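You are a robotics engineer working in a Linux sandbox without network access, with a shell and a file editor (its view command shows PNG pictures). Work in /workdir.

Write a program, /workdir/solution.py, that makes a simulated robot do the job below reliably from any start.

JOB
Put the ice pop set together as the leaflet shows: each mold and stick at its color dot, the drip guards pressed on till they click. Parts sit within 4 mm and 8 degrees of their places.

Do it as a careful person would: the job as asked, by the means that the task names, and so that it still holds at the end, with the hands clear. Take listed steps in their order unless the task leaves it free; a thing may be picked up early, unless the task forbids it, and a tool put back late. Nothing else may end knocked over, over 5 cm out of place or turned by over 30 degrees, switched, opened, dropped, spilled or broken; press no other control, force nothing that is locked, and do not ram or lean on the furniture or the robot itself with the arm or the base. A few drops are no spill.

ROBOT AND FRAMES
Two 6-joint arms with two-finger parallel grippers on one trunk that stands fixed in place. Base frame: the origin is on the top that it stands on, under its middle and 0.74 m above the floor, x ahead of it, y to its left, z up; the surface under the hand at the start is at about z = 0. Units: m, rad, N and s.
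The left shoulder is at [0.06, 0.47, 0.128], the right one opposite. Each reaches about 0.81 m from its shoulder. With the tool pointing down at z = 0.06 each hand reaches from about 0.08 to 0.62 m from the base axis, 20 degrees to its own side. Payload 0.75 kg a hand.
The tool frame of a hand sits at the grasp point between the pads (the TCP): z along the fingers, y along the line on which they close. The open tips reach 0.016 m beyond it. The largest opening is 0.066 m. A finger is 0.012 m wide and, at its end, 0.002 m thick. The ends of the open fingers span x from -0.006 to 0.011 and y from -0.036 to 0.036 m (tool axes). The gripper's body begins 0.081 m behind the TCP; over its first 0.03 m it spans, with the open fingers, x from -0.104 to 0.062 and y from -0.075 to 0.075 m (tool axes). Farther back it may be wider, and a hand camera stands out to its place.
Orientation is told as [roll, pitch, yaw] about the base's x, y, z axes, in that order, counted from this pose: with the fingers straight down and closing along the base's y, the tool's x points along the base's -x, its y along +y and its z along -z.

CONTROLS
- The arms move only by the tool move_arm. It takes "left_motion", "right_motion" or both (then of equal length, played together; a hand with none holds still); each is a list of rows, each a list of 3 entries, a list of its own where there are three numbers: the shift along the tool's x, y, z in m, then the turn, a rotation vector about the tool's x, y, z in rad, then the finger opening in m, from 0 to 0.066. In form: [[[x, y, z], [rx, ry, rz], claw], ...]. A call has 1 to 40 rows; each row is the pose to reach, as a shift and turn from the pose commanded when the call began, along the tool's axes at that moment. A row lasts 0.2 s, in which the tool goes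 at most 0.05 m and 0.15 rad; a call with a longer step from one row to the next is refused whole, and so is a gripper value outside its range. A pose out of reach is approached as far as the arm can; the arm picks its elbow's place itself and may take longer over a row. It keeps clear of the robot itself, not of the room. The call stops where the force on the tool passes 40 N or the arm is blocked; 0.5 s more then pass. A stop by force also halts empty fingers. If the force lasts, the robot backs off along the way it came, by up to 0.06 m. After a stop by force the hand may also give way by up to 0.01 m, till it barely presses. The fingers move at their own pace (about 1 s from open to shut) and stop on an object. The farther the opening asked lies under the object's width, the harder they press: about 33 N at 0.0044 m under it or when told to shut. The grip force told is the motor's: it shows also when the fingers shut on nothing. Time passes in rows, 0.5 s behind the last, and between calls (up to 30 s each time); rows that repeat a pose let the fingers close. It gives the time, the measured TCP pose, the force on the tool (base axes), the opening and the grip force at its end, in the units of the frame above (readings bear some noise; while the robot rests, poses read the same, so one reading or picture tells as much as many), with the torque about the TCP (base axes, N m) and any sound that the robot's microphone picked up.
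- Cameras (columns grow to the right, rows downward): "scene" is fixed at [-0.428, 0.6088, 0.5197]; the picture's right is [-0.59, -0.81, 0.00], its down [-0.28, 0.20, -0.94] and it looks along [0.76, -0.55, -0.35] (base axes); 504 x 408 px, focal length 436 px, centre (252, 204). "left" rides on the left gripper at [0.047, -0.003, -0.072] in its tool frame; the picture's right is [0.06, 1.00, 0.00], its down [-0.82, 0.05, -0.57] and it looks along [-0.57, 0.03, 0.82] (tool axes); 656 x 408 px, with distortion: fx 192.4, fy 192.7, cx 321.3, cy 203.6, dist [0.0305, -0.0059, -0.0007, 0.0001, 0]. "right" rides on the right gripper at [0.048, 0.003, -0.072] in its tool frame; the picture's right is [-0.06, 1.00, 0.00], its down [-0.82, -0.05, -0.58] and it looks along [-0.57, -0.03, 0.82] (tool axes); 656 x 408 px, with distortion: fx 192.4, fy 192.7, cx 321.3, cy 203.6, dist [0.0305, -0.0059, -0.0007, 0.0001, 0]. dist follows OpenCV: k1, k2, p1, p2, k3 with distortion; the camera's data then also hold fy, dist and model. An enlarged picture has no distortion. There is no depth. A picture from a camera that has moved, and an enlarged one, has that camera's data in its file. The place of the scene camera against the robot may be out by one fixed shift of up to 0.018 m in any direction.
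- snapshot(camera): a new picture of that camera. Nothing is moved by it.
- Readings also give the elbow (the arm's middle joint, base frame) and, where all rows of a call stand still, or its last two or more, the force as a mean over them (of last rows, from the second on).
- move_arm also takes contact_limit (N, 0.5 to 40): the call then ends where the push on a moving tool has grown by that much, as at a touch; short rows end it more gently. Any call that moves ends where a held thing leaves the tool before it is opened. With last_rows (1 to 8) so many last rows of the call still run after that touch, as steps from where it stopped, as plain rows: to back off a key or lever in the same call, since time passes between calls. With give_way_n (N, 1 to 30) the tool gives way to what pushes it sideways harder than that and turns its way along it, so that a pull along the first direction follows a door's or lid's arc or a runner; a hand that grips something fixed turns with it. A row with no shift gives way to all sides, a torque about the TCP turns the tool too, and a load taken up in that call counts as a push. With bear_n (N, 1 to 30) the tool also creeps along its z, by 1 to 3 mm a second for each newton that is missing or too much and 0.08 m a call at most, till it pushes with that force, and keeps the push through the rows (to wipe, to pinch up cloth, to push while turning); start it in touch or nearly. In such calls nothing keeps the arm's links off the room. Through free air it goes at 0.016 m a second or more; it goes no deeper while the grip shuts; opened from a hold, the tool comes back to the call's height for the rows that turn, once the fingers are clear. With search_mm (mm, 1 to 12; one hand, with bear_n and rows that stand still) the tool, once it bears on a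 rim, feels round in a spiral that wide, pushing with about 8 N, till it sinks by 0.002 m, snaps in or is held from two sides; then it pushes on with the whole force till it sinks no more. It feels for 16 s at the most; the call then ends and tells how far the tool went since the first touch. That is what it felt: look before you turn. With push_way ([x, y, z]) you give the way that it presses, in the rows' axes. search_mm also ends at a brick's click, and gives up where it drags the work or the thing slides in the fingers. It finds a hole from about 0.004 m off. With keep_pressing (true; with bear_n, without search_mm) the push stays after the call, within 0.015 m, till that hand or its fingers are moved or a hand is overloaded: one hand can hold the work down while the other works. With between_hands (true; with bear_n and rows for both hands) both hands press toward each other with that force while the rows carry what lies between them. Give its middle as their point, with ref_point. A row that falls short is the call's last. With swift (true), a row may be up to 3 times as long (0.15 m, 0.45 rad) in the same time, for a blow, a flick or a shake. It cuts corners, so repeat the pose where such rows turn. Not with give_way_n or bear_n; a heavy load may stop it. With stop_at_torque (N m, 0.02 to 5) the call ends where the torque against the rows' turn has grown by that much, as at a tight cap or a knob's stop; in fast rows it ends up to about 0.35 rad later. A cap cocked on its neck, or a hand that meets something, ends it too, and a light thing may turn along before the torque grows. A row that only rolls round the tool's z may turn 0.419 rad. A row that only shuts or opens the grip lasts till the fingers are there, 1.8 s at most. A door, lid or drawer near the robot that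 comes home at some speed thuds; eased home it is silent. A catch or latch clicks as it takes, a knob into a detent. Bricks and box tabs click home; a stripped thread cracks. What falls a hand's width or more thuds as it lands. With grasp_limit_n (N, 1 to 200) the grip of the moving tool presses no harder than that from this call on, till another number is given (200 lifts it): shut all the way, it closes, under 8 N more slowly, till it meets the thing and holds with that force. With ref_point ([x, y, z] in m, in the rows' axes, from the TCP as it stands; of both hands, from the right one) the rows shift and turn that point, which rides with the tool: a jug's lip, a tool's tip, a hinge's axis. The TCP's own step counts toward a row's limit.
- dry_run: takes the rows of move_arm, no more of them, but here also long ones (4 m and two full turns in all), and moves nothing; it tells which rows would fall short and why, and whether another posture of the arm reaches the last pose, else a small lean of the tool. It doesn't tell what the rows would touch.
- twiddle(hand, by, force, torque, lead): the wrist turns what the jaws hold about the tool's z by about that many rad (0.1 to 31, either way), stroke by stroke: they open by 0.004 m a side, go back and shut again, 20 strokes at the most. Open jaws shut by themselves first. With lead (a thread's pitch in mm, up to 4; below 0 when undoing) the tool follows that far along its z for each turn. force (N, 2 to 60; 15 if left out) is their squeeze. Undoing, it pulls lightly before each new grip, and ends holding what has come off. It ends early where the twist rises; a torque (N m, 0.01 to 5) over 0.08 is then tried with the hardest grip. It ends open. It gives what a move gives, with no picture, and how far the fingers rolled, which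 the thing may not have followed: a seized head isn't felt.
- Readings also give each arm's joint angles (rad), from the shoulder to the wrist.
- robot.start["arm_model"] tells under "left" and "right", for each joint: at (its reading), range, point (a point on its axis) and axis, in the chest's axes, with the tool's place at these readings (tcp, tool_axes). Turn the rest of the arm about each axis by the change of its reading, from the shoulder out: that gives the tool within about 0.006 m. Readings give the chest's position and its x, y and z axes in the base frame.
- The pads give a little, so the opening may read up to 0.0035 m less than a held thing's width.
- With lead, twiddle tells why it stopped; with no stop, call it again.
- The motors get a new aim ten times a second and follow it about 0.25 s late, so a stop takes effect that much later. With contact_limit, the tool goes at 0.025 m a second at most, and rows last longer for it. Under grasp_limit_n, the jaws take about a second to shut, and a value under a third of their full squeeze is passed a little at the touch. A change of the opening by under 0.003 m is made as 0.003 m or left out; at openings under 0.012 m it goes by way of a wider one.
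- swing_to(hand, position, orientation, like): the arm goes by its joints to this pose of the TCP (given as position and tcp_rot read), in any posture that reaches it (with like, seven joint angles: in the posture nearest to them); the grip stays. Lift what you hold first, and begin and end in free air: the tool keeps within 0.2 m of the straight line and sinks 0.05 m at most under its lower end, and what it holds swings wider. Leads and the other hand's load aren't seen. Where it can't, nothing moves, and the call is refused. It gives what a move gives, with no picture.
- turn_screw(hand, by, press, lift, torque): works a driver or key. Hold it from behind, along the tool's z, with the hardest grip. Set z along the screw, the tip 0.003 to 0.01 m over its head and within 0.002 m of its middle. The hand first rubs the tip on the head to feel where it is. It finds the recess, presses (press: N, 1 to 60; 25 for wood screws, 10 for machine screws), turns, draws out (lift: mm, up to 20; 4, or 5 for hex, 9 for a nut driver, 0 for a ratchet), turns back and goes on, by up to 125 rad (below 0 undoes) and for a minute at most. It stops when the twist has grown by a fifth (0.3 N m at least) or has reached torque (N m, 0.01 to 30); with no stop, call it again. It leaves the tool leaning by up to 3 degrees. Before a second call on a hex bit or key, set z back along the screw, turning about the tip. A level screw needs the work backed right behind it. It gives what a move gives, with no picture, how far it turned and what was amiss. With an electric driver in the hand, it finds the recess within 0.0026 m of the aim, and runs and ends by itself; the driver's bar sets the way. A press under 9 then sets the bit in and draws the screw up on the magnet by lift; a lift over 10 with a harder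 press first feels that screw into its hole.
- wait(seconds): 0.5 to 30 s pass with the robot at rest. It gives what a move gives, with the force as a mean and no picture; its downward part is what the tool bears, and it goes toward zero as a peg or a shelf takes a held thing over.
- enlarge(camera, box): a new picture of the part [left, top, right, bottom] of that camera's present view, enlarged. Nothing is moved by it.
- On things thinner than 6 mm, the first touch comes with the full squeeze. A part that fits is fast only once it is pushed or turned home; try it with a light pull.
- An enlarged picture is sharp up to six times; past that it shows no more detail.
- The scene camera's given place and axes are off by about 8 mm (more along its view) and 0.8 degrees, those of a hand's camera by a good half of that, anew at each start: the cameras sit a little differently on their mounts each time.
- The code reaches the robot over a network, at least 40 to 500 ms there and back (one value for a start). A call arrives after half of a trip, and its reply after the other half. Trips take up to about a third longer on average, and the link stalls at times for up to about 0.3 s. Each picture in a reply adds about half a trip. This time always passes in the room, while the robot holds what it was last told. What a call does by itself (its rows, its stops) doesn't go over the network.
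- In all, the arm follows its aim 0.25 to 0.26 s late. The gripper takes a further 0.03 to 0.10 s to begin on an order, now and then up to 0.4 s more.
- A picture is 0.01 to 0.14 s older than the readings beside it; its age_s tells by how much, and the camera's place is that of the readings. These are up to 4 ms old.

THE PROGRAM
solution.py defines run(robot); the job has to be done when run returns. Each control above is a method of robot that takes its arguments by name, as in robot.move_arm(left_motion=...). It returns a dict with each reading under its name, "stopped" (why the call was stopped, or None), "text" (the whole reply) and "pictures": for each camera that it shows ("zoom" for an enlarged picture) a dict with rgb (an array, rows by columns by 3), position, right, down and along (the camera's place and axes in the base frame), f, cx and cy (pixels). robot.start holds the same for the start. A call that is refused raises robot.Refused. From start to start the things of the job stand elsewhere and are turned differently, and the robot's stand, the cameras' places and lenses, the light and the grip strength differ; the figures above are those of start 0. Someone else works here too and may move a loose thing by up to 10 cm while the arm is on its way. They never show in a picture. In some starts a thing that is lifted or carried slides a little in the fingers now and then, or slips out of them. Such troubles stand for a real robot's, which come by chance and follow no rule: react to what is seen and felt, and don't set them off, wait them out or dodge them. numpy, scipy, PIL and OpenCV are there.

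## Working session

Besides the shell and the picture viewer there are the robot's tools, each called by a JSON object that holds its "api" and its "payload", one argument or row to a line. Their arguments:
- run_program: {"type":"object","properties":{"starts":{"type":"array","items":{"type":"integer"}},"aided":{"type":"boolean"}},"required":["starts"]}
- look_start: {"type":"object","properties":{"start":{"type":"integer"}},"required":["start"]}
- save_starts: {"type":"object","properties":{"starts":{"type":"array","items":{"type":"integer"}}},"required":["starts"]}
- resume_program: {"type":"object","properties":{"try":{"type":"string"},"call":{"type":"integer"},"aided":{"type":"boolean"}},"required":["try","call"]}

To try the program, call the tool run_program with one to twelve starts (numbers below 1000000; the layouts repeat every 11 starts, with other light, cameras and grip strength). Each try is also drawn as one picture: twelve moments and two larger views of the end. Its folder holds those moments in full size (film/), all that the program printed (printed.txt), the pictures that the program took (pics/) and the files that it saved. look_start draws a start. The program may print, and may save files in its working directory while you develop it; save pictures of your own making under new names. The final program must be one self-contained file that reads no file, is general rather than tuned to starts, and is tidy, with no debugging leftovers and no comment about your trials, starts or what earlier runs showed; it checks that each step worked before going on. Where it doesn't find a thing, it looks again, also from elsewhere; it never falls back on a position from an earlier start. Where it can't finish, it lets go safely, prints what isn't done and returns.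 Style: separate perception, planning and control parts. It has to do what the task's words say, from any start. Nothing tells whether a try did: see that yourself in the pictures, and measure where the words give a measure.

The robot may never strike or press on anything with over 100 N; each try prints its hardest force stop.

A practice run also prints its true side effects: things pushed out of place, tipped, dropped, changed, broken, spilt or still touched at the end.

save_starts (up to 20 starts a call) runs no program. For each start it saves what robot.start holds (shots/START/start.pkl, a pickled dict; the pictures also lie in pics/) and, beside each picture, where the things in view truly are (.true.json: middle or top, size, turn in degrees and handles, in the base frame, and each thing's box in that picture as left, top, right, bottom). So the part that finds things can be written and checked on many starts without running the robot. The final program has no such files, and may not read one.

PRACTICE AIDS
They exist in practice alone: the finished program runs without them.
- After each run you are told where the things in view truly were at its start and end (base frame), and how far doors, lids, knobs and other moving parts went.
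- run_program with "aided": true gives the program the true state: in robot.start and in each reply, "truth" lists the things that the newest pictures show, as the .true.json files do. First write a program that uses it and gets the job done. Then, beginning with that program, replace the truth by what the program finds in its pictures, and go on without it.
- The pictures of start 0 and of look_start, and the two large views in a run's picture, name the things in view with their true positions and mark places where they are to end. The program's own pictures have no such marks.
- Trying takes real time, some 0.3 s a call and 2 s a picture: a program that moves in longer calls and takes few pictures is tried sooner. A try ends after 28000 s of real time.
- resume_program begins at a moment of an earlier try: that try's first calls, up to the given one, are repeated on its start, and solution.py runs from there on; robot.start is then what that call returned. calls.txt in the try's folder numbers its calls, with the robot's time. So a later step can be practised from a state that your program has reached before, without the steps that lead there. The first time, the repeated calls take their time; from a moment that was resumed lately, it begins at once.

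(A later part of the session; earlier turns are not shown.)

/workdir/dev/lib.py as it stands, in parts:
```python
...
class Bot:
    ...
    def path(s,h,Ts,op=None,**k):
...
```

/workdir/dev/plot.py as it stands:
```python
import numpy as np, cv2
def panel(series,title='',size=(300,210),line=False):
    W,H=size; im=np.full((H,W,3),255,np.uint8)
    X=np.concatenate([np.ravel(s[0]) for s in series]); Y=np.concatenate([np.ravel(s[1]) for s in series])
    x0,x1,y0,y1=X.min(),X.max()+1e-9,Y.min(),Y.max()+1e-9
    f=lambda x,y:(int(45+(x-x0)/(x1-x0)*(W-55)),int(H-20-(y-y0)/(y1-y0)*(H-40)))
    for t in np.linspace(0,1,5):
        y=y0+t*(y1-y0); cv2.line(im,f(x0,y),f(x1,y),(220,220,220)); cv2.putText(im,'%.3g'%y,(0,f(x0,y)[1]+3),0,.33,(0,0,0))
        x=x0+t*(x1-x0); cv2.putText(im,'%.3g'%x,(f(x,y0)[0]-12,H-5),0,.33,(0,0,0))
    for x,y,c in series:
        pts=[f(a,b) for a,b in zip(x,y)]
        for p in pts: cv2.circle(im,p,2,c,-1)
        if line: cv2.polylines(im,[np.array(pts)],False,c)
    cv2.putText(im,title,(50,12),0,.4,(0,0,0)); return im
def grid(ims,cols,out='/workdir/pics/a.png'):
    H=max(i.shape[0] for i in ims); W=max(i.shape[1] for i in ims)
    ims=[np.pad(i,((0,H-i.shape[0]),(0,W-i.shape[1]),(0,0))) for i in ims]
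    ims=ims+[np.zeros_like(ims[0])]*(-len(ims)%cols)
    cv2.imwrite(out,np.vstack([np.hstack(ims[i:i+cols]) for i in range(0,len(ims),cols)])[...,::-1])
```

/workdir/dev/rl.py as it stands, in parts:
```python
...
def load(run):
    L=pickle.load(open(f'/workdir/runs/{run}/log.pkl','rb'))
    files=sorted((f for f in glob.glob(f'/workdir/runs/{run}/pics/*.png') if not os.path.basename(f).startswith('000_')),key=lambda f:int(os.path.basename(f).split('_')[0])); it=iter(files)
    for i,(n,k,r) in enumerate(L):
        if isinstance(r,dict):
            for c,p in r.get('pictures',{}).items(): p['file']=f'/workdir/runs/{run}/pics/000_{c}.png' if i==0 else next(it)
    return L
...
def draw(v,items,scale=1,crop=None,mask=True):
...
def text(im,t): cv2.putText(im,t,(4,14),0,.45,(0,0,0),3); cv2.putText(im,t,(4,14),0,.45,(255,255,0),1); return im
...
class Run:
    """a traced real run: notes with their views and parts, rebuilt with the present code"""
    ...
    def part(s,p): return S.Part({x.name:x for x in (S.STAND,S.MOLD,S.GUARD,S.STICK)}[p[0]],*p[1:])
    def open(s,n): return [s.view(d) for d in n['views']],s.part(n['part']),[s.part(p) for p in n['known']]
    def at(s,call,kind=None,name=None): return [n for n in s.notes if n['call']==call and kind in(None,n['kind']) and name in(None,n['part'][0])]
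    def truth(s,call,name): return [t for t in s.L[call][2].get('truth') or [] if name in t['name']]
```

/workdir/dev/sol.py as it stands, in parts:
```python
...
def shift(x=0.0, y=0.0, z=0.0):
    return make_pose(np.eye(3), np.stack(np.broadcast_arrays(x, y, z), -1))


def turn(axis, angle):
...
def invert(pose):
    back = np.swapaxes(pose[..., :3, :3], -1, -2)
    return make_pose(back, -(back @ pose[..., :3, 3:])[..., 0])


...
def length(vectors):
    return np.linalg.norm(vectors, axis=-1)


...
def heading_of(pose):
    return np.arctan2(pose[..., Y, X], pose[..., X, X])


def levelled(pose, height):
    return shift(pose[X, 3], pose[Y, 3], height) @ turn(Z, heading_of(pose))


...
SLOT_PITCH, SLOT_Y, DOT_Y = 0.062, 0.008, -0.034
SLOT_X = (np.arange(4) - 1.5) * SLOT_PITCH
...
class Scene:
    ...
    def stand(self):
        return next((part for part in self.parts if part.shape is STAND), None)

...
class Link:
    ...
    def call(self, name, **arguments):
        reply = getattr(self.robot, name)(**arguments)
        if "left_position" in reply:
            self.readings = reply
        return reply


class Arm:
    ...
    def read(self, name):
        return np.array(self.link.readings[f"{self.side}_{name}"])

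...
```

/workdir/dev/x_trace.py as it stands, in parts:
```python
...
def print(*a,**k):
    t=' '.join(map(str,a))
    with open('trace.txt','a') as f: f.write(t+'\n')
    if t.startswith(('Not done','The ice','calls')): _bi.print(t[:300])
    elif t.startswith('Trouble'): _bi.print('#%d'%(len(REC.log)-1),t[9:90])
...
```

```bash
cd /workdir/dev; export OMP_NUM_THREADS=1 OPENBLAS_NUM_THREADS=1; cat > v.py <<'EOF'
"""v.py RUN scale WxH cols call[:kind[:name]]... -> overlays of the recorded fits"""
import sys,rl,sol as S,numpy as np
from sol import *
from plot import grid
R=rl.Run(sys.argv[1]); sc=float(sys.argv[2]); crop=tuple(map(int,sys.argv[3].split('x'))) if 'x' in sys.argv[3] else None; ims=[]
for a in sys.argv[5:]:
    if '/' in a: R=rl.Run(a.split('/')[0]); a=a.split('/')[1]
    c,*k=a.split(':'); ns=R.at(int(c),*(k[:1]),*k[1:]) if k and k[0] else R.at(int(c))
    items=[(R.part(n['part']).shape,n['pose']) for n in ns]
    for v in R.open(ns[-1])[0]: ims.append(rl.text(rl.draw(v,items,sc,crop),a+' q%.2f'%ns[-1]['q']))
grid(ims,int(sys.argv[4]),'/workdir/pics/a.png')
EOF
python v.py 023_start8 1.0 500x408 3 106 113 118 183 190 201; python - <<'EOF'
import rl
R=rl.Run('023_start8'); print(R.truth(113,'mold')); print(R.truth(113,'stand')); print(R.L[114]); print(R.L[115][2]['text'])
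EOF
```

```text
[{'name': 'ice pop mold', 'centre': [0.401, 0.336, 0.012], 'size': [0.028, 0.05, 0.09], 'yaw': 71.0, 'tilt': 88, 'foot_top_z': [-0.003, 0.028]}, {'name': 'ice pop mold', 'centre': [0.204, 0.142, 0.053], 'size': [0.028, 0.05, 0.09], 'yaw': 62.0, 'tilt': 0, 'foot_top_z': [0.008, 0.098]}, {'name': 'ice pop mold', 'centre': [0.255, -0.054, 0.066], 'size': [0.028, 0.05, 0.09], 'yaw': 177.0, 'tilt': 1, 'foot_top_z': [0.02, 0.111]}, {'name': 'ice pop mold', 'centre': [0.268, 0.29, 0.053], 'size': [0.028, 0.05, 0.09], 'yaw': -97.0, 'tilt': 0, 'foot_top_z': [0.008, 0.098]}, {'name': 'mold board', 'centre': [0.315, 0.203, 0.012], 'size': [0.17, 0.21, 0.024], 'yaw': -97.0, 'tilt': 0, 'foot_top_z': [0.0, 0.024]}]
[{'name': 'ice pop stand', 'centre': [0.225, -0.063, 0.009], 'size': [0.26, 0.1, 0.018], 'yaw': -2.0, 'tilt': 0, 'foot_top_z': [0.0, 0.019]}]
('move_arm', {'right_motion': [[[0.0012577054566801915, -0.0012983923274490494, 0.0014265931093738055], [0.005845967449279904, -0.0027122201867974243, 0.000570655023171456], 0.0], [[0.003999543608930893, -0.0018392365488217877, 0.003295485953012836], [0.0077481292567915805, -0.0007541355609285612, -0.00014154929927308557], 0.0], [[0.005373704890690015, -0.0021103583235208556, 0.004227968525548811], [0.008708877358243801, 0.0002374479974899071, -0.0004984780952068049], 0.0], [[0.005788051294329043, -0.002192001850862879, 0.004506521669580807], [0.00900258520849899, 0.000542912405342243, -0.0006054744869509027], 0.0], [[0.00578805129432905, -0.0021920018508628236, 0.004506521669580807], [0.009002585208498993, 0.000542912405342243, -0.0006054744869509027], 0.0], [[0.00578805129432905, -0.0021920018508628236, 0.004506521669580807], [0.009002585208498993, 0.000542912405342243, -0.0006054744869509027], 0.0]]}, {'stopped': None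, 'text': "clock: 323.7\nleft_position: [0.2473, 0.4458, 0.3173]\nleft_tcp_rot: [-0.051, 0.002, -0.033]\nleft_wrist_force: [-1.0, -0.1, -1.0]\nleft_mean force: [-0.08, 0.02, -0.02]\nleft_torque: [-0.01, 0.03, 0.02]\nleft_opening: 0.0659\nleft_grasp_force: 0.0\nleft_joint angles: [0.075, -0.511, 0.0, 1.749, 0.052, 1.902, 0.059]\nleft_elbow: [-0.035, 0.4771, 0.4188]\nright_position: [0.2609, -0.0627, 0.0985]\nright_tcp_rot: [0.079, -0.911, 1.428]\nright_wrist_force: [1.6, 0.6, 7.2]\nright_mean force: [1.59, 0.92, 6.11]\nright_torque: [0.09, 0.12, 0.23]\nright_opening: 0.0258\nright_grasp_force: 23.9\nright_joint angles: [0.911, 0.108, 0.0, 2.189, 1.508, 0.475, -1.85]\nright_elbow: [0.1159, -0.3979, 0.4201]\nright joints allow a turn about the tool's z of: [4.887, -1.222]\nchest position: [0.0, -0.0002, 0.128]\nchest axes: [[1.0, 0.0, 0.0], [0.0, 1.0, 0.0], [0.0, 0.0, 1.0]]", 'clock': 323.7, 'left_position': [0.2473, 0.4458, 0.3173], 'left_tcp_rot': [-0.051, 0.002, -0.033], 'left_wrist_force': [-1.0, -0.1, -1.0], 'left_mean force': [-0.08, 0.02, -0.02], 'left_torque': [-0.01, 0.03, 0.02], 'left_opening': 0.0659, 'left_grasp_force': 0.0, 'left_joint angles': [0.075, -0.511, 0.0, 1.749, 0.052, 1.902, 0.059], 'left_elbow': [-0.035, 0.4771, 0.4188], 'right_position': [0.2609, -0.0627, 0.0985], 'right_tcp_rot': [0.079, -0.911, 1.428], 'right_wrist_force': [1.6, 0.6, 7.2], 'right_mean force': [1.59, 0.92, 6.11], 'right_torque': [0.09, 0.12, 0.23], 'right_opening': 0.0258, 'right_grasp_force': 23.9, 'right_joint angles': [0.911, 0.108, 0.0, 2.189, 1.508, 0.475, -1.85], 'right_elbow': [0.1159, -0.3979, 0.4201], "right joints allow a turn about the tool's z of": [4.887, -1.222], 'chest position': [0.0, -0.0002, 0.128], 'chest axes': [[1.0, 0.0, 0.0], [0.0, 1.0, 0.0], [0.0, 0.0, 1.0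]], 'truth': [{'name': 'ice pop stand', 'centre': [0.225, -0.063, 0.009], 'size': [0.26, 0.1, 0.018], 'yaw': -2.0, 'tilt': 0, 'foot_top_z': [0.0, 0.019]}, {'name': 'ice pop mold', 'centre': [0.401, 0.336, 0.012], 'size': [0.028, 0.05, 0.09], 'yaw': 71.0, 'tilt': 88, 'foot_top_z': [-0.003, 0.028]}, {'name': 'ice pop stick', 'centre': [0.348, -0.313, 0.064], 'size': [0.01, 0.022, 0.112], 'yaw': -86.0, 'tilt': 1, 'foot_top_z': [0.008, 0.12]}, {'name': 'ice pop mold', 'centre': [0.204, 0.142, 0.053], 'size': [0.028, 0.05, 0.09], 'yaw': 62.0, 'tilt': 0, 'foot_top_z': [0.008, 0.098]}, {'name': 'ice pop stick', 'centre': [0.358, -0.439, 0.064], 'size': [0.01, 0.022, 0.112], 'yaw': -86.0, 'tilt': 1, 'foot_top_z': [0.008, 0.12]}, {'name': 'ice pop mold', 'centre': [0.258, -0.054, 0.063], 'size': [0.028, 0.05, 0.09], 'yaw': 177.0, 'tilt': 2, 'foot_top_z': [0.017, 0.109]}, {'name': 'ice pop stick', 'centre': [0.344, -0.251, 0.064], 'size': [0.01, 0.022, 0.112], 'yaw': -86.0, 'tilt': 1, 'foot_top_z': [0.008, 0.12]}, {'name': 'ice pop mold', 'centre': [0.268, 0.29, 0.053], 'size': [0.028, 0.05, 0.09], 'yaw': -97.0, 'tilt': 0, 'foot_top_z': [0.008, 0.098]}, {'name': 'ice pop stick', 'centre': [0.353, -0.377, 0.064], 'size': [0.01, 0.022, 0.112], 'yaw': -86.0, 'tilt': 1, 'foot_top_z': [0.008, 0.12]}, {'name': 'drip guard', 'centre': [0.288, -0.217, 0.012], 'size': [0.036, 0.058, 0.018], 'yaw': 95.0, 'tilt': 27, 'foot_top_z': [-0.004, 0.028]}, {'name': 'drip guard', 'centre': [0.244, -0.322, 0.017], 'size': [0.036, 0.058, 0.018], 'yaw': -86.0, 'tilt': 0, 'foot_top_z': [0.008, 0.026]}, {'name': 'drip guard', 'centre': [0.248, -0.383, 0.017], 'size': [0.036, 0.058, 0.018], 'yaw': -86.0, 'tilt': 0, 'foot_top_z': [0.008, 0.026]}, {'name': 'drip guard', 'centre': [0.222, -0.45, 0.017], 'size':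 [0.036, 0.058, 0.018], 'yaw': 74.0, 'tilt': 0, 'foot_top_z': [0.008, 0.026]}, {'name': 'mold board', 'centre': [0.315, 0.203, 0.012], 'size': [0.17, 0.21, 0.024], 'yaw': -97.0, 'tilt': 0, 'foot_top_z': [0.0, 0.024]}, {'name': 'stick board', 'centre': [0.296, -0.349, 0.022], 'size': [0.24, 0.2, 0.043], 'yaw': -86.0, 'tilt': 0, 'foot_top_z': [0.0, 0.043]}, {'name': 'iced board', 'centre': [0.14, -0.06, -0.196], 'size': [0.3, 0.24, 0.018], 'yaw': -90.0, 'tilt': 0, 'foot_top_z': [-0.205, -0.187]}], 'pictures': {}})
clock: 325.8
left_position: [0.2473, 0.4458, 0.3173]
left_tcp_rot: [-0.051, 0.002, -0.033]
left_wrist_force: [1.6, -0.3, 0.6]
left_mean force: [0.03, 0.03, -0.03]
left_torque: [0.02, 0.01, 0.0]
left_opening: 0.0659
left_grasp_force: 0.2
left_joint angles: [0.075, -0.511, 0.0, 1.749, 0.052, 1.902, 0.059]
left_elbow: [-0.035, 0.4771, 0.4188]
right_position: [0.2617, -0.0621, 0.1128]
right_tcp_rot: [0.083, -0.911, 1.419]
right_wrist_force: [-1.1, 0.0, -6.2]
right_mean force: [-1.32, -0.1, -6.44]
right_torque: [-0.03, -0.11, -0.27]
right_opening: 0.0258
right_grasp_force: 23.7
right_joint angles: [0.909, 0.077, 0.0, 2.169, 1.415, 0.48, -1.738]
right_elbow: [0.111, -0.4049, 0.4231]
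right joints allow a turn about the tool's z of: [4.712, -1.222]
chest position: [0.0, -0.0002, 0.128]
chest axes: [[1.0, 0.0, 0.0], [0.0, 1.0, 0.0], [0.0, 0.0, 1.0]]
```

View /workdir/pics/a.png

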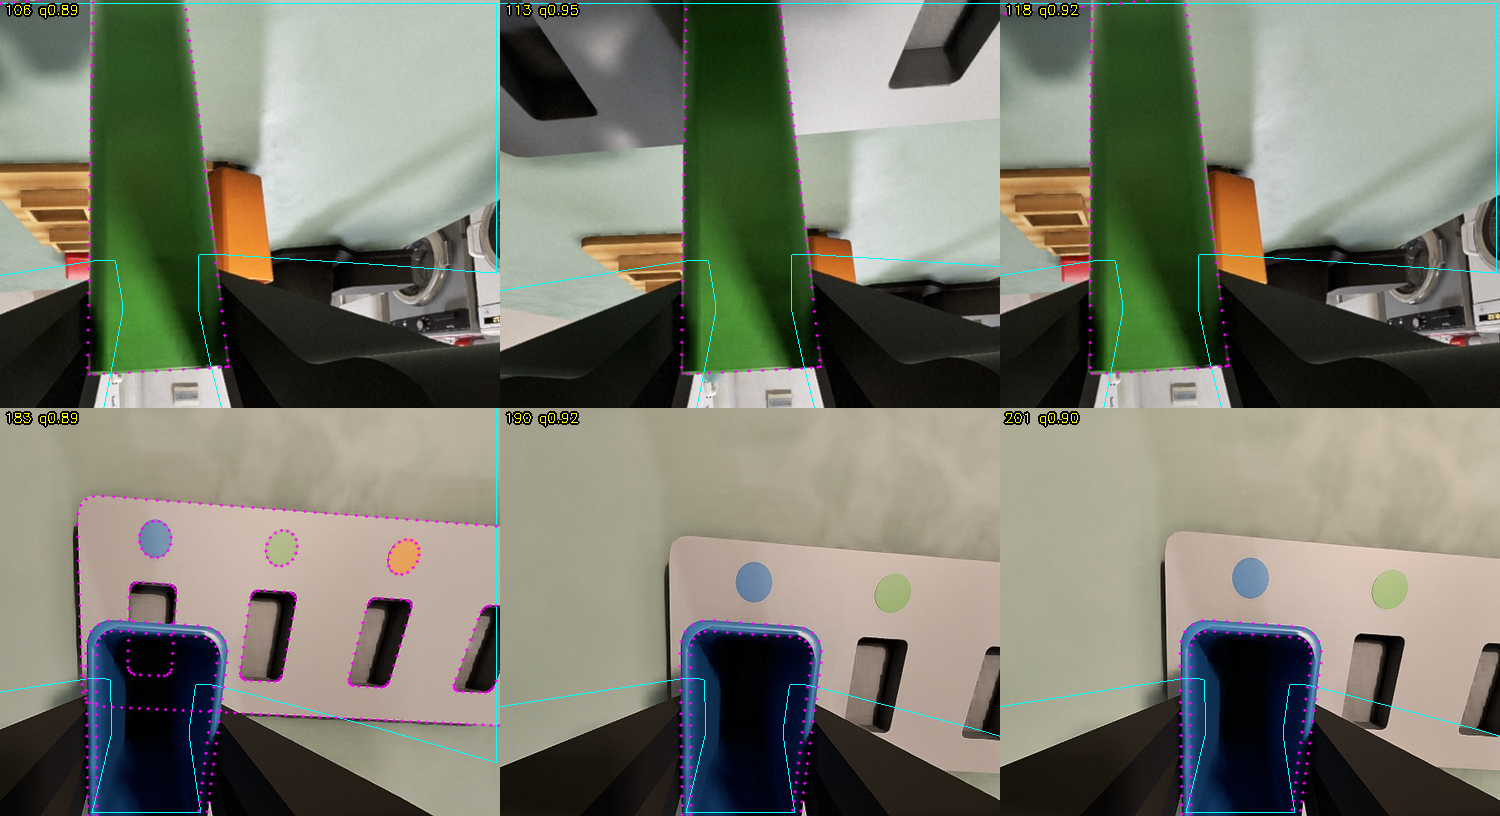

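```bash
cd /workdir/dev; export OMP_NUM_THREADS=1 OPENBLAS_NUM_THREADS=1; cat > st1.py <<'EOF'
"""per placement attempt: estimated against true offsets"""
import sys,rl,sol as S,numpy as np,glob,os,re
from sol import *
def nearest(R,call,name,p):
    for c in range(call,max(call-3,0),-1):
        T=R.truth(c,name) if isinstance(R.L[c][2],dict) else []
        T=[t for t in T if 'board' not in t['name']]
        if T:
            t=min(T,key=lambda t:length(np.array(t['centre'])-p))
            if length(np.array(t['centre'])-p)<.02: return t
def lastt(R,call,name):
    for c in range(call,0,-1):
        T=R.truth(c,name) if isinstance(R.L[c][2],dict) else []
        if T: return T[0]
want=sys.argv[1]
for run in sorted(sum((glob.glob(f'/workdir/runs/{a}*') for a in sys.argv[2:]),[])):
    R=rl.Run(os.path.basename(run)+'/'[:0]) if 0 else None
    name=os.path.basename(run); R=rl.Run.__new__(rl.Run); R.run=name; import pickle; R.L=pickle.load(open(run+'/log.pkl','rb')); R.notes=pickle.load(open(run+'/notes.pkl','rb'))
    lines=open(run+'/trace.txt').read().split('\n'); nxt={}
    for i,l in enumerate(lines):
        m=re.match(r' *\d+ #(\d+) +in hand',l)
        if m: nxt[int(m[1])]=lines[i+1]
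    H=[n for n in R.notes if n['kind'] in('hand','refit')]; stand=None; first=None
    for i,n in enumerate(H):
        if n['kind']=='refit' and n['part'][0]=='stand': stand=n
        if n['kind']!='hand' or n['part'][0]!=want or stand is None: continue
        prev=H[i-1]
        if not(prev['kind']=='refit' and prev['call']==stand['call'] and n['call']-stand['call']<12): continue
        P=n['pose']; t=nearest(R,n['call'],want,P[:3,3]); ts=lastt(R,n['call'],'stand')
        if t is None: continue
        St=levelled(stand['pose'],.009); rel=invert(St)@P; foot=(rel@shift(z=-{'mold':.0445,'stick':.056,'drip guard':.009}[want]))[:3,3]; k=np.argmin(np.abs(SLOT_X-rel[0,3])); c=np.array([SLOT_X[k],SLOT_Y,0])
        Tt=shift(*ts['centre'])@turn(Z,heading_of(St)); trel=invert(Tt)@shift(*t['centre']); tl=np.degrees(rel[:2,2]); lean=np.degrees(np.arcsin((invert(P)@n['pads'])[2,0]))
        o=nxt.get(n['call'],''); o=o[9:].split()[-1] if o.startswith('Trouble') else 'ok'
        t2=nearest(R,n['call']+1,want,P[:3,3])
        f=lambda v:' '.join('%4.1f'%(1000*x) for x in v)
        print(name[-7:].strip('_'),'#%d'%n['call'],n['views'][0]['side'][0],'lean %3.0f w%2.0f'%(lean,n['views'][0]['opening']*1000),'| est c',f((rel[:3,3]-c)[:2]),'tilt %4.1f %4.1f'%tuple(tl),'| true c',f((trel[:3,3]-c)[:2]),'tilt',t['tilt'],'| err',f((rel-trel)[:3,3]),'| sterr',f((invert(Tt)@St)[:2,3]),o)
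EOF
python st1.py mold 022 023_start8 023_start9 023_start13 023_start15
```

```text
start0 #138 l lean -15 w48 | est c -1.0 -0.4 tilt -0.1  0.0 | true c -2.2 -0.3 tilt 1 | err  1.1 -0.1  0.2 | sterr -3.9  1.5 in.
start0 #150 l lean -15 w48 | est c -0.3 -0.3 tilt -0.2 -0.0 | true c -1.2 -0.6 tilt 1 | err  0.9  0.2 -0.1 | sterr -3.7  1.8 ok
start0 #173 l lean   0 w26 | est c -0.1  0.3 tilt  0.0 -0.4 | true c  0.1 -0.0 tilt 0 | err -0.2  0.3  0.1 | sterr -3.3  1.2 ok
start0 #194 l lean   0 w26 | est c -0.0  0.5 tilt -0.1 -0.1 | true c  0.4 -0.6 tilt 0 | err -0.4  1.1  0.1 | sterr -3.2  1.3 ok
start0 #240 r lean  -3 w26 | est c  1.3 -1.0 tilt -0.7 -0.4 | true c  0.7 -2.5 tilt 1 | err  0.6  1.5  0.5 | sterr -3.1  1.5 line.
start0 #250 r lean  -2 w26 | est c  0.1 -0.0 tilt  0.1 -0.0 | true c  0.3 -0.7 tilt 0 | err -0.2  0.7 -0.4 | sterr -3.6  1.2 ok
start1 #112 l lean  13 w49 | est c -2.6 -127.0 tilt 25.1 12.2 | true c -2.0 -126.1 tilt 28 | err -0.6 -0.9 -0.9 | sterr  1.2 -0.9 ok
start1 #145 r lean  -1 w25 | est c  0.0 -0.0 tilt  0.1 -0.1 | true c -0.3  0.3 tilt 0 | err  0.3 -0.3 -0.3 | sterr  1.2 -0.9 ok
start1 #169 l lean   0 w26 | est c -0.3 -0.4 tilt  0.1  0.1 | true c  0.0 -1.2 tilt 0 | err -0.3  0.8 -0.1 | sterr  1.2 -1.3 ok
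start1 #213 l lean   0 w26 | est c -0.1  0.1 tilt -0.1 -0.0 | true c -0.6 -0.1 tilt 0 | err  0.5  0.2  0.3 | sterr  0.7 -0.9 ok
start1 #259 r lean -51 w48 | est c -1.1 -0.4 tilt -1.1  0.2 | true c -1.4  0.3 tilt 1 | err  0.2 -0.7  0.6 | sterr  1.9 -0.0 ok
start2 #114 r lean -66 w46 | est c  1.5  2.2 tilt -0.4 -0.1 | true c  2.8  2.1 tilt 1 | err -1.3  0.2 -0.1 | sterr  3.6 -0.6 line.
start2 #125 r lean -66 w46 | est c -0.4  0.8 tilt -0.2 -0.2 | true c  0.3  0.7 tilt 1 | err -0.7  0.1 -0.1 | sterr  3.6 -0.8 ok
start2 #148 l lean -15 w26 | est c  0.0 -0.1 tilt -0.2 -0.2 | true c -0.0  0.1 tilt 1 | err  0.1 -0.2 -0.7 | sterr  2.5 -0.5 ok
start2 #171 l lean  -0 w26 | est c -0.0 -0.8 tilt  0.4  0.2 | true c  0.9 -0.6 tilt 1 | err -0.9 -0.3 -1.1 | sterr  2.9 -0.0 ok
start2 #194 l lean   0 w26 | est c -1.4 -0.7 tilt -0.0  0.1 | true c -1.3 -0.8 tilt 0 | err -0.0  0.1 -2.1 | sterr  2.3  0.2 ok
start3 #118 l lean   0 w26 | est c  0.2 -0.4 tilt  0.3  0.2 | true c  0.4 -0.5 tilt 0 | err -0.2  0.1 -0.4 | sterr  0.9 -0.9 ok
start3 #141 l lean  -0 w26 | est c  0.8 -0.6 tilt -0.2  0.1 | true c  1.0 -0.3 tilt 0 | err -0.1 -0.3  0.5 | sterr  1.0 -0.2 ok
start3 #164 l lean   0 w26 | est c  0.1 -0.2 tilt  0.0 -0.0 | true c  0.0  0.3 tilt 0 | err  0.1 -0.5  0.6 | sterr  1.0 -0.3 ok
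start3 #187 l lean   0 w26 | est c  0.8 -0.5 tilt -0.3  0.0 | true c  0.9  0.9 tilt 0 | err -0.0 -1.4 -0.2 | sterr  1.2 -0.6 ok
start4 #104 l lean -42 w48 | est c -1.2 -0.6 tilt  0.3  0.3 | true c -0.4 -0.1 tilt 1 | err -0.8 -0.5 -1.0 | sterr -0.6 -4.3 ok
start4 #126 r lean -42 w48 | est c  0.4  0.0 tilt  0.0  0.1 | true c  1.1  0.4 tilt 1 | err -0.8 -0.4  0.0 | sterr  0.2 -5.0 ok
start4 #148 l lean  -0 w26 | est c -0.2 -0.3 tilt  0.1  0.1 | true c -0.7  0.1 tilt 0 | err  0.5 -0.3 -1.1 | sterr -1.5 -4.7 ok
start4 #171 l lean  -0 w26 | est c  0.6  0.0 tilt -0.1  0.1 | true c  0.9  0.9 tilt 0 | err -0.3 -0.9 -0.9 | sterr -1.9 -4.9 ok
start5 #109 r lean -65 w48 | est c -0.5 -1.1 tilt  0.3  0.4 | true c  0.7 -0.4 tilt 1 | err -1.1 -0.6  0.5 | sterr  1.9 -0.3 ok
start5 #133 l lean -42 w26 | est c  1.6  0.3 tilt -0.3 -0.9 | true c  2.6 -1.5 tilt 1 | err -1.0  1.7 -1.7 | sterr  0.5 -1.1 line.
start5 #144 l lean -42 w26 | est c  1.5 -1.1 tilt -0.3  1.1 | true c  1.6 -2.6 tilt 0 | err -0.2  1.5 -0.8 | sterr  0.5 -1.0 line.
start5 #155 l lean -42 w26 | est c  1.0 -0.6 tilt -0.2  1.3 | true c  1.6 -2.4 tilt 0 | err -0.6  1.8 -1.4 | sterr  0.7 -1.0 line.
start5 #166 l lean -42 w26 | est c -0.0 -0.8 tilt -0.2 -0.1 | true c  0.6 -2.5 tilt 1 | err -0.7  1.7 -1.3 | sterr  0.5 -1.2 ok
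start5 #191 l lean -30 w25 | est c  0.2  0.5 tilt -0.3  0.1 | true c -0.4  2.4 tilt 1 | err  0.5 -1.9 -0.8 | sterr  0.1  0.2 in.
start5 #201 l lean -30 w25 | est c  0.0  0.4 tilt -0.1 -0.1 | true c -0.4  2.2 tilt 1 | err  0.4 -1.8 -2.0 | sterr -0.1 -0.0 ok
start5 #224 l lean  30 w26 | est c -1.0  0.8 tilt  0.2 -0.4 | true c -0.4 -0.3 tilt 1 | err -0.6  1.2 -1.2 | sterr  0.6 -0.7 ok
start13 #113 l lean -15 w26 | est c  1.1  1.2 tilt -0.3 -0.5 | true c  0.6  1.9 tilt 1 | err  0.5 -0.7 -0.3 | sterr  1.9 -0.1 line.
start13 #124 l lean -15 w26 | est c -0.8 -0.0 tilt  0.6  0.1 | true c -0.1 -0.1 tilt 0 | err -0.7  0.1 -0.4 | sterr  2.4 -0.5 ok
start13 #147 l lean  -0 w25 | est c -0.0  1.2 tilt  0.0 -0.2 | true c  0.2  0.9 tilt 0 | err -0.3  0.4 -0.2 | sterr  2.6 -0.4 ok
start13 #169 l lean -15 w25 | est c -1.0  1.4 tilt  1.3 -2.2 | true c -0.8  1.3 tilt 2 | err -0.3  0.1 -8.0 | sterr  2.5 -0.2 line.
start13 #180 l lean -17 w25 | est c  0.6  1.8 tilt -0.1 -2.3 | true c  1.5  1.5 tilt 1 | err -0.8  0.3 -3.5 | sterr  2.5  0.1 line.
start13 #190 l lean -16 w25 | est c  0.5  0.8 tilt -0.3 -2.0 | true c  1.1  0.7 tilt 1 | err -0.6  0.2 -0.5 | sterr  2.6 -0.0 line.
start13 #201 l lean -15 w25 | est c -1.1  1.4 tilt -0.3 -1.5 | true c -0.1  0.1 tilt 1 | err -1.0  1.3 -0.4 | sterr  2.6 -0.2 line.
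start13 #212 l lean -15 w25 | est c  0.2  0.8 tilt -0.2 -1.3 | true c  1.1  0.6 tilt 1 | err -1.0  0.2 -0.2 | sterr  2.6  0.4 line.
start13 #244 r lean  -0 w48 | est c -0.4 -0.0 tilt  0.2 -0.1 | true c -0.1 -0.3 tilt 1 | err -0.3  0.3 -0.5 | sterr  2.6 -1.0 ok
start13 #324 r lean   0 w26 | est c -0.2 -0.2 tilt  0.0 -0.1 | true c -0.1 -0.2 tilt 0 | err -0.1  0.0  0.7 | sterr  2.2 -1.0 ok
start15 #220 l lean -41 w48 | est c  0.3  0.1 tilt -0.1 -0.0 | true c  1.1  3.0 tilt 1 | err -0.8 -2.9 -3.2 | sterr -2.6 -1.9 ok
start15 #244 r lean  31 w48 | est c  1.3  0.6 tilt -1.2 -0.1 | true c  0.2  0.7 tilt 1 | err  1.1 -0.1  0.2 | sterr -1.0 -5.1 line.
start15 #255 r lean  32 w48 | est c -0.3  0.1 tilt  0.5 -0.1 | true c -2.0  0.3 tilt 3 | err  1.7 -0.2 -0.3 | sterr -0.8 -5.1 in.
start15 #267 r lean  32 w48 | est c  1.1 -0.2 tilt -0.4  0.0 | true c -1.0  0.0 tilt 3 | err  2.1 -0.2 -0.3 | sterr -1.1 -5.2 in.
start15 #278 r lean  32 w48 | est c -0.6  0.2 tilt  0.9  0.0 | true c -2.9  0.6 tilt 4 | err  2.3 -0.4  0.3 | sterr -1.0 -5.3 in.
start15 #288 r lean  32 w48 | est c -0.2 -0.2 tilt  0.6  0.1 | true c -2.0  0.3 tilt 4 | err  1.8 -0.6 -0.2 | sterr -0.9 -5.2 in.
start15 #341 l lean  16 w26 | est c  0.1  0.4 tilt  0.1 -0.4 | true c -0.7  2.1 tilt 2 | err  0.8 -1.7  0.1 | sterr -1.5 -5.2 in.
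start15 #353 l lean  18 w26 | est c -0.8  0.6 tilt  0.0 -2.0 | true c -1.2  0.1 tilt 2 | err  0.4  0.5 -0.4 | sterr -1.4 -5.3 line.
start15 #364 l lean  17 w25 | est c -0.3 -1.3 tilt  0.2  1.5 | true c -0.6 -1.1 tilt 2 | err  0.3 -0.2 -6.2 | sterr -1.4 -5.1 line.
start15 #374 l lean  12 w25 | est c -0.2 -1.8 tilt  0.1  2.2 | true c  0.3  1.8 tilt 2 | err -0.4 -3.6 -2.0 | sterr -1.5 -5.3 line.
start15 #385 l lean  12 w25 | est c -0.5 -1.1 tilt  0.3  0.2 | true c -0.4  3.1 tilt 5 | err -0.0 -4.2 -2.6 | sterr -1.5 -5.2 in.
start15 #437 l lean -17 w25 | est c  0.5  1.3 tilt -0.0 -1.4 | true c  0.6  0.7 tilt 1 | err -0.1  0.6 -1.3 | sterr -1.7 -5.2 line.
start15 #446 l lean -19 w25 | est c -0.1  0.3 tilt -0.0 -2.7 | true c  0.0 -1.2 tilt 2 | err -0.2  1.5 -4.6 | sterr -1.7 -5.2 line.
start15 #456 l lean -18 w25 | est c -0.2  1.1 tilt  0.2 -3.0 | true c  0.6  0.7 tilt 0 | err -0.7  0.4 -4.5 | sterr -1.4 -4.9 line.
start15 #467 l lean -18 w25 | est c -1.4  1.5 tilt  0.3 -1.5 | true c -0.5  4.2 tilt 2 | err -0.8 -2.6 -6.5 | sterr -1.6 -5.4 line.
start15 #478 l lean -17 w25 | est c -0.8  0.3 tilt -0.1 -0.0 | true c -0.8  3.2 tilt 2 | err -0.0 -2.9 -6.8 | sterr -1.9 -5.4 in.
start15 #532 l lean   0 w26 | est c  0.0 -0.6 tilt  0.0  0.0 | true c  0.3 -0.3 tilt 1 | err -0.3 -0.3  0.2 | sterr -1.8 -5.2 ok
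start15 #554 r lean  -0 w25 | est c  0.0 -0.2 tilt  0.1  0.2 | true c -0.3 -0.0 tilt 0 | err  0.3 -0.1 -3.5 | sterr -2.1 -5.0 ok
start15 #566 r lean  -0 w25 | est c  0.1  0.1 tilt  0.2  0.0 | true c -0.0  0.9 tilt 1 | err  0.1 -0.9 -3.8 | sterr -1.8 -5.5 ok
start8 #113 r lean -52 w26 | est c -0.9  0.6 tilt  0.4  0.8 | true c -1.4  2.3 tilt 1 | err  0.5 -1.6 -1.4 | sterr  1.5  0.5 in.
start8 #123 r lean -54 w26 | est c -0.2 -0.1 tilt  0.2  1.3 | true c -0.3  1.2 tilt 2 | err  0.1 -1.2 -1.4 | sterr  1.9  0.6 in.
start8 #135 r lean -50 w26 | est c  0.9 -0.2 tilt  0.1 -2.3 | true c  0.7  0.2 tilt 3 | err  0.2 -0.4  0.1 | sterr  2.0 -0.3 line.
start8 #144 r lean -52 w26 | est c -0.0  0.4 tilt  0.5  1.7 | true c  0.7  1.2 tilt 0 | err -0.7 -0.8 -1.3 | sterr  2.1  0.2 in.
start8 #155 r lean -53 w26 | est c -0.3 -0.4 tilt  0.3  1.5 | true c -0.3  0.2 tilt 2 | err -0.0 -0.6 -1.7 | sterr  2.2 -0.6 in.
start8 #190 l lean  15 w26 | est c  0.8 -1.0 tilt -0.1  0.8 | true c  0.7  0.6 tilt 1 | err  0.0 -1.6 -1.1 | sterr  1.9  1.1 line.
start8 #201 l lean  15 w26 | est c -0.8  0.7 tilt  0.4  0.9 | true c -0.3  2.6 tilt 1 | err -0.4 -1.8 -0.6 | sterr  2.2  0.5 in.
start8 #213 l lean  18 w26 | est c -0.5  2.1 tilt  0.1 -2.0 | true c -0.4  4.7 tilt 5 | err -0.1 -2.6 -1.1 | sterr  1.6  1.4 line.
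start8 #224 l lean  18 w26 | est c -1.0  0.3 tilt  0.1  0.4 | true c -0.3  2.5 tilt 3 | err -0.7 -2.2 -1.0 | sterr  2.0  0.9 in.
start8 #236 l lean  20 w26 | est c -0.0  0.4 tilt  0.1 -0.1 | true c  0.7  1.6 tilt 2 | err -0.7 -1.1 -1.0 | sterr  2.3  0.4 in.
start8 #270 l lean  14 w26 | est c -0.3  1.0 tilt  0.2 -0.5 | true c  0.6  4.6 tilt 5 | err -0.9 -3.6 -2.0 | sterr  2.1  0.9 in.
start8 #282 l lean  14 w26 | est c -0.9 -0.9 tilt  0.0  0.1 | true c -0.3  2.5 tilt 5 | err -0.5 -3.4 -1.8 | sterr  1.7  0.4 in.
start8 #293 l lean  14 w26 | est c  0.2  0.7 tilt  0.0 -1.3 | true c -0.5  7.6 tilt 11 | err  0.7 -6.9 -3.8 | sterr  1.5  0.7 in.
start8 #306 l lean  17 w26 | est c  0.2  1.2 tilt  0.0 -1.8 | true c -0.6  8.6 tilt 13 | err  0.8 -7.3 -4.4 | sterr  1.2  0.7 line.
start8 #315 l lean  18 w26 | est c -0.0  1.7 tilt -0.0 -1.7 | true c  0.4  8.6 tilt 11 | err -0.5 -6.9 -4.0 | sterr  2.1  0.8 line.
start8 #352 l lean -17 w26 | est c  0.2  0.6 tilt -0.5 -1.8 | true c  0.7 -0.2 tilt 1 | err -0.4  0.7 -1.2 | sterr  2.5  0.5 line.
start8 #363 l lean -18 w26 | est c  1.3 -0.4 tilt  0.2 -3.2 | true c  1.7 -1.1 tilt 1 | err -0.4  0.7 -3.5 | sterr  2.3  0.5 line.
start8 #373 l lean -17 w26 | est c  0.5  1.2 tilt -0.4 -1.5 | true c  0.7 -0.2 tilt 1 | err -0.2  1.4 -1.1 | sterr  2.2  0.6 line.
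start8 #382 l lean -16 w26 | est c -0.2  0.3 tilt  0.0  0.0 | true c -0.3 -0.2 tilt 1 | err  0.2  0.5 -0.9 | sterr  2.2  0.5 ok
start8 #405 r lean  -0 w26 | est c -0.4 -0.1 tilt  0.0  0.3 | true c -0.2 -0.0 tilt 0 | err -0.2 -0.1 -0.9 | sterr  2.1  0.5 ok
start8 #428 r lean   0 w48 | est c  0.1 -0.5 tilt  0.0 -0.0 | true c  0.8 -0.4 tilt 1 | err -0.8 -0.1 -1.1 | sterr  2.5  1.3 ok
start8 #470 l lean  -0 w48 | est c -0.1 -0.0 tilt  0.1 -0.1 | true c -0.3  0.4 tilt 1 | err  0.1 -0.4 -0.8 | sterr  2.0  0.8 ok
start9 #119 r lean -65 w48 | est c -0.1 -0.5 tilt  0.3 -0.1 | true c  0.9  0.6 tilt 0 | err -1.0 -1.1 -0.3 | sterr -5.0  0.2 ok
start9 #143 l lean -52 w26 | est c -0.2  0.5 tilt  0.3 -0.3 | true c  1.2  3.7 tilt 1 | err -1.4 -3.2 -0.7 | sterr -4.2  0.4 in.
start9 #155 l lean -52 w26 | est c  0.9 -0.1 tilt -0.0 -1.1 | true c  1.8  1.9 tilt 2 | err -1.0 -2.0 -0.7 | sterr -4.2  0.2 in.
start9 #167 l lean -52 w26 | est c  0.5  0.2 tilt  0.1 -0.7 | true c  0.6  2.6 tilt 1 | err -0.0 -2.4 -0.9 | sterr -4.5  0.2 in.
start9 #179 l lean -52 w26 | est c -0.7  0.2 tilt  0.2 -0.5 | true c  0.6  2.5 tilt 1 | err -1.2 -2.3 -0.2 | sterr -4.1  0.4 in.
start9 #191 l lean -52 w26 | est c -0.0 -0.0 tilt -0.0 -0.4 | true c  1.5  2.8 tilt 1 | err -1.6 -2.8 -0.1 | sterr -3.9  0.7 in.
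start9 #248 r lean  13 w26 | est c -0.2  0.8 tilt -0.0 -0.9 | true c -0.3 -2.7 tilt 3 | err  0.2  3.5 -1.7 | sterr -5.0 -0.4 in.
start9 #260 r lean  13 w26 | est c  0.2  0.1 tilt -0.0 -0.5 | true c -0.3 -2.7 tilt 3 | err  0.5  2.8 -1.2 | sterr -5.0 -0.4 in.
start9 #272 r lean  12 w26 | est c  0.4  0.0 tilt -0.0 -0.4 | true c -0.0 -3.7 tilt 4 | err  0.5  3.7 -1.6 | sterr -5.1 -0.3 in.
start9 #283 r lean  14 w26 | est c -0.0  0.2 tilt  0.1 -0.3 | true c -0.3 -2.7 tilt 3 | err  0.3  2.8 -0.8 | sterr -5.2 -0.7 in.
start9 #293 r lean  12 w26 | est c  0.1  1.1 tilt -0.0 -0.9 | true c -0.0 -3.6 tilt 4 | err  0.1  4.7 -1.6 | sterr -4.9 -0.8 line.
start9 #330 r lean   0 w26 | est c  1.2  0.1 tilt -0.3 -0.0 | true c  1.2  0.4 tilt 0 | err -0.0 -0.3  0.8 | sterr -5.3 -0.5 ok
start9 #352 r lean  -0 w26 | est c -0.3  0.2 tilt  0.0 -0.1 | true c -0.0 -0.5 tilt 0 | err -0.3  0.7  1.0 | sterr -5.1 -0.8 ok
start9 #471 l lean -62 w26 | est c -0.1  0.0 tilt -0.2 -1.8 | true c -0.6  0.7 tilt 4 | err  0.5 -0.7 -1.5 | sterr -5.5  0.2 in.
```

```bash
cd /workdir/dev; export OMP_NUM_THREADS=1 OPENBLAS_NUM_THREADS=1; python v.py 023_start13 1.4 330x420 5 147 162:hand 169 023_start15/446 023_start8/363 023_start8/382 023_start8/405 023_start9/248 023_start15/278 023_start15/220
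```

```text
Traceback (most recent call last):
  File "/workdir/dev/v.py", line 10, in <module>
    for v in R.open(ns[-1])[0]: ims.append(rl.text(rl.draw(v,items,sc,crop),a+' q%.2f'%ns[-1]['q']))
                    ~~^^^^
IndexError: list index out of range
```

View /workdir/pics/a.png

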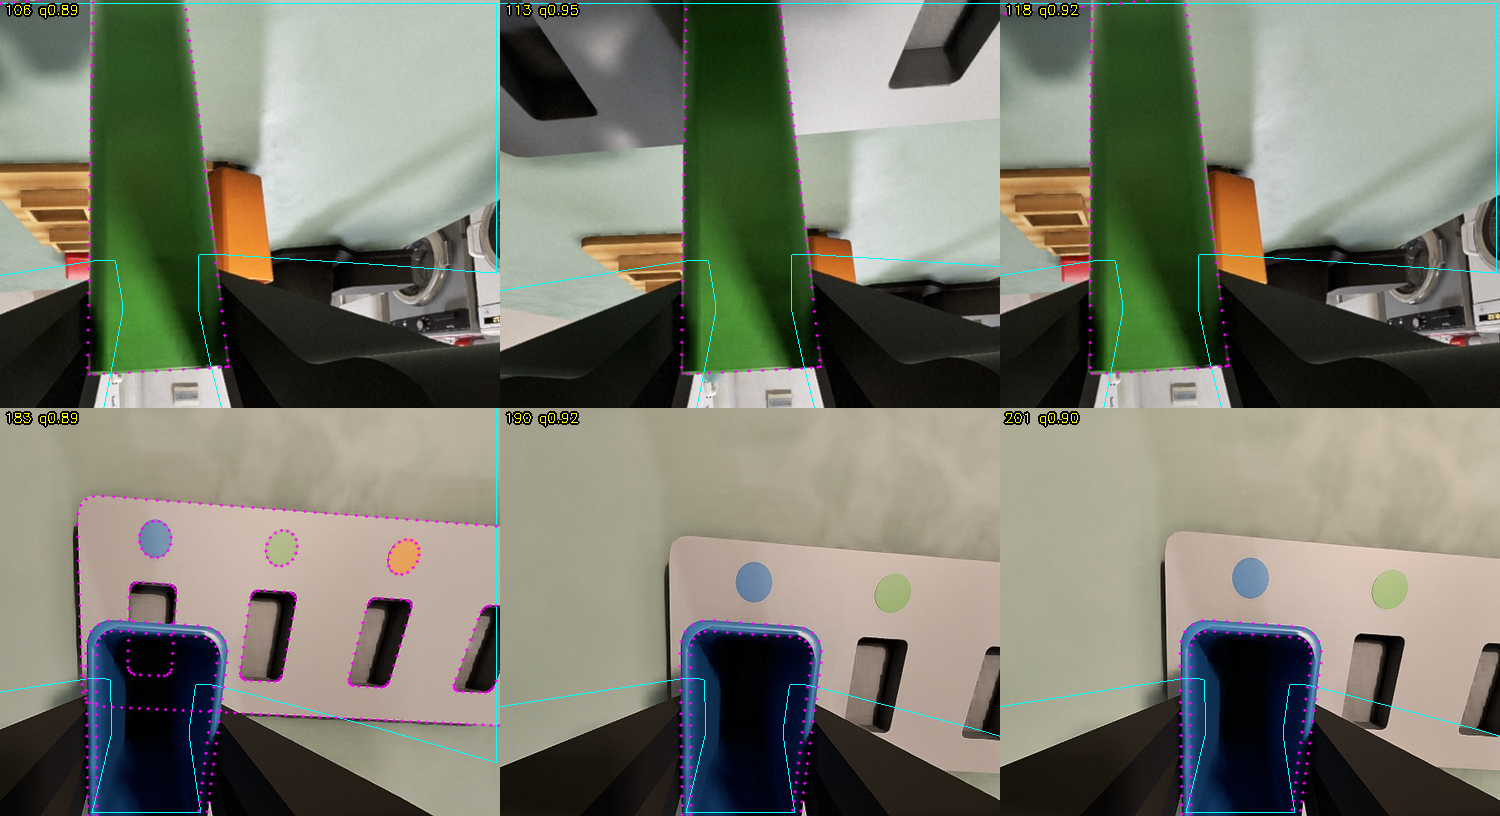

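```bash
cd /workdir/dev; export OMP_NUM_THREADS=1 OPENBLAS_NUM_THREADS=1; sed -i 's/rl.draw(v,items,sc,crop)/(rl.draw(v,items,sc,crop) if crop else rl.draw(v,items,sc)[:,int(200*sc):int(470*sc)] if sys.argv[3]=="c" else rl.draw(v,items,sc))/' v.py; python v.py 023_start13 1.1 c 5 147 180 169 023_start15/446 023_start8/363 023_start8/382 023_start8/405 023_start9/248 023_start15/278 023_start15/220
```

```text
(no output)
```

View /workdir/pics/a.png

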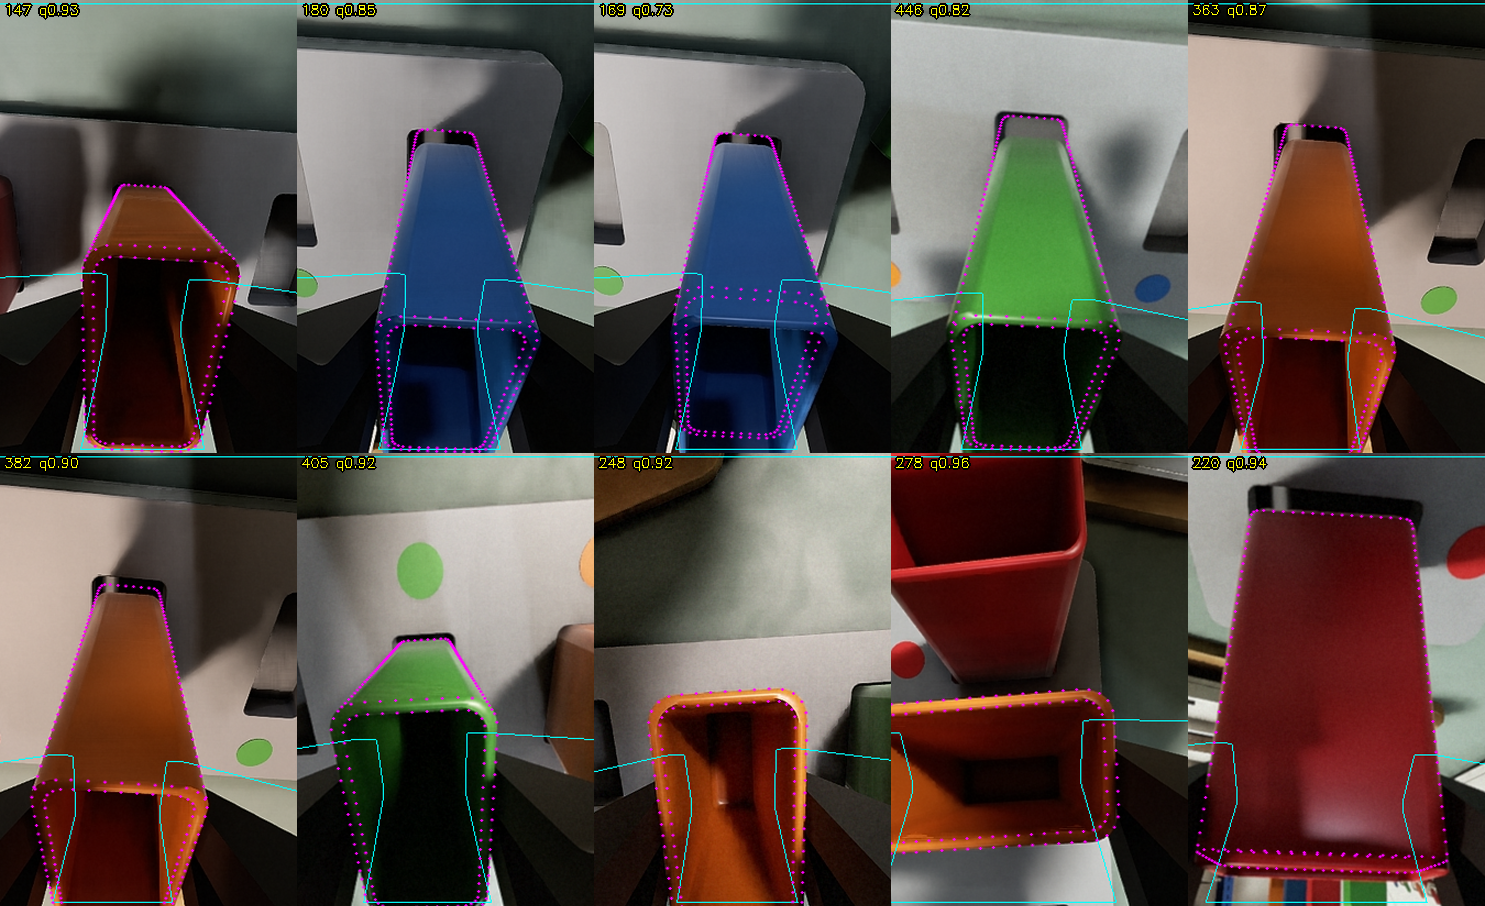

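```bash
cd /workdir/dev; export OMP_NUM_THREADS=1 OPENBLAS_NUM_THREADS=1; sed -i "s/,'| sterr',f((invert(Tt)@St)\[:2,3\]),o)/,o)/" st1.py; python st1.py stick 022 023 | cut -c6- | sed 's/est c//; s/true c//; s/lean//; s/tilt//g' | awk '{$1=$1};1' | paste - - | column -t -s$'\t'; cat replay.py
```

```text
"""replays a real run with the code it ran (or with the present one while the calls agree); stores each fit with its view.
usage: replay.py RUN [last call]  -> runs/RUN/fits.pkl (list of dict(call,kind,shape,colour,prior,pose,q,side,joints,opening,errors,known))"""
import sys, pickle, numpy as np, types, rl
class End(BaseException): pass
class Refused(Exception): pass
class Replay:
    Refused=Refused
    def __init__(s,run,last=10**9): s.run=run; s.L=rl.load(run); s.i=0; s.last=last; s.start=s.full(0)
    def full(s,i):
        r=dict(s.L[i][2]); r['pictures']={c:rl.picture(s.run,s.L,i,c) for c in r.get('pictures',{})}; return r
    def __getattr__(s,name):
        def call(**k):
            s.i+=1
            if s.i>=len(s.L) or s.i>s.last: raise End()
            n,kk,r=s.L[s.i]
            if n!=name or list(k)!=list(kk): print('DIVERGES at',s.i,n,name); raise End()
            if isinstance(r,str): raise Refused(r)
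            return s.full(s.i)
        return call
def module(run):
    text=open(f'/workdir/runs/{run}/solution.py').read().split('\ndef install(')[0]; M=types.ModuleType('ran'); sys.modules['ran']=M; exec(compile(text,'ran','exec'),vars(M)); return M
if __name__=='__main__':
    import trace_hooks, io, contextlib
    run=sys.argv[1]; M=module(run); R=Replay(run)
    class Rec:
        notes=[]
        @property
        def log(s): return range(R.i+1)
    M.REC=Rec(); trace_hooks.install(M,lambda:0)
    try:
        with contextlib.redirect_stdout(io.StringIO()) as out: M.run(R)
    except End: pass
    print(R.i,len(R.L),out.getvalue()[-300:]); pickle.dump(Rec.notes,open(f'/workdir/runs/{run}/notes.pkl','wb'))bash: column: command not found
```

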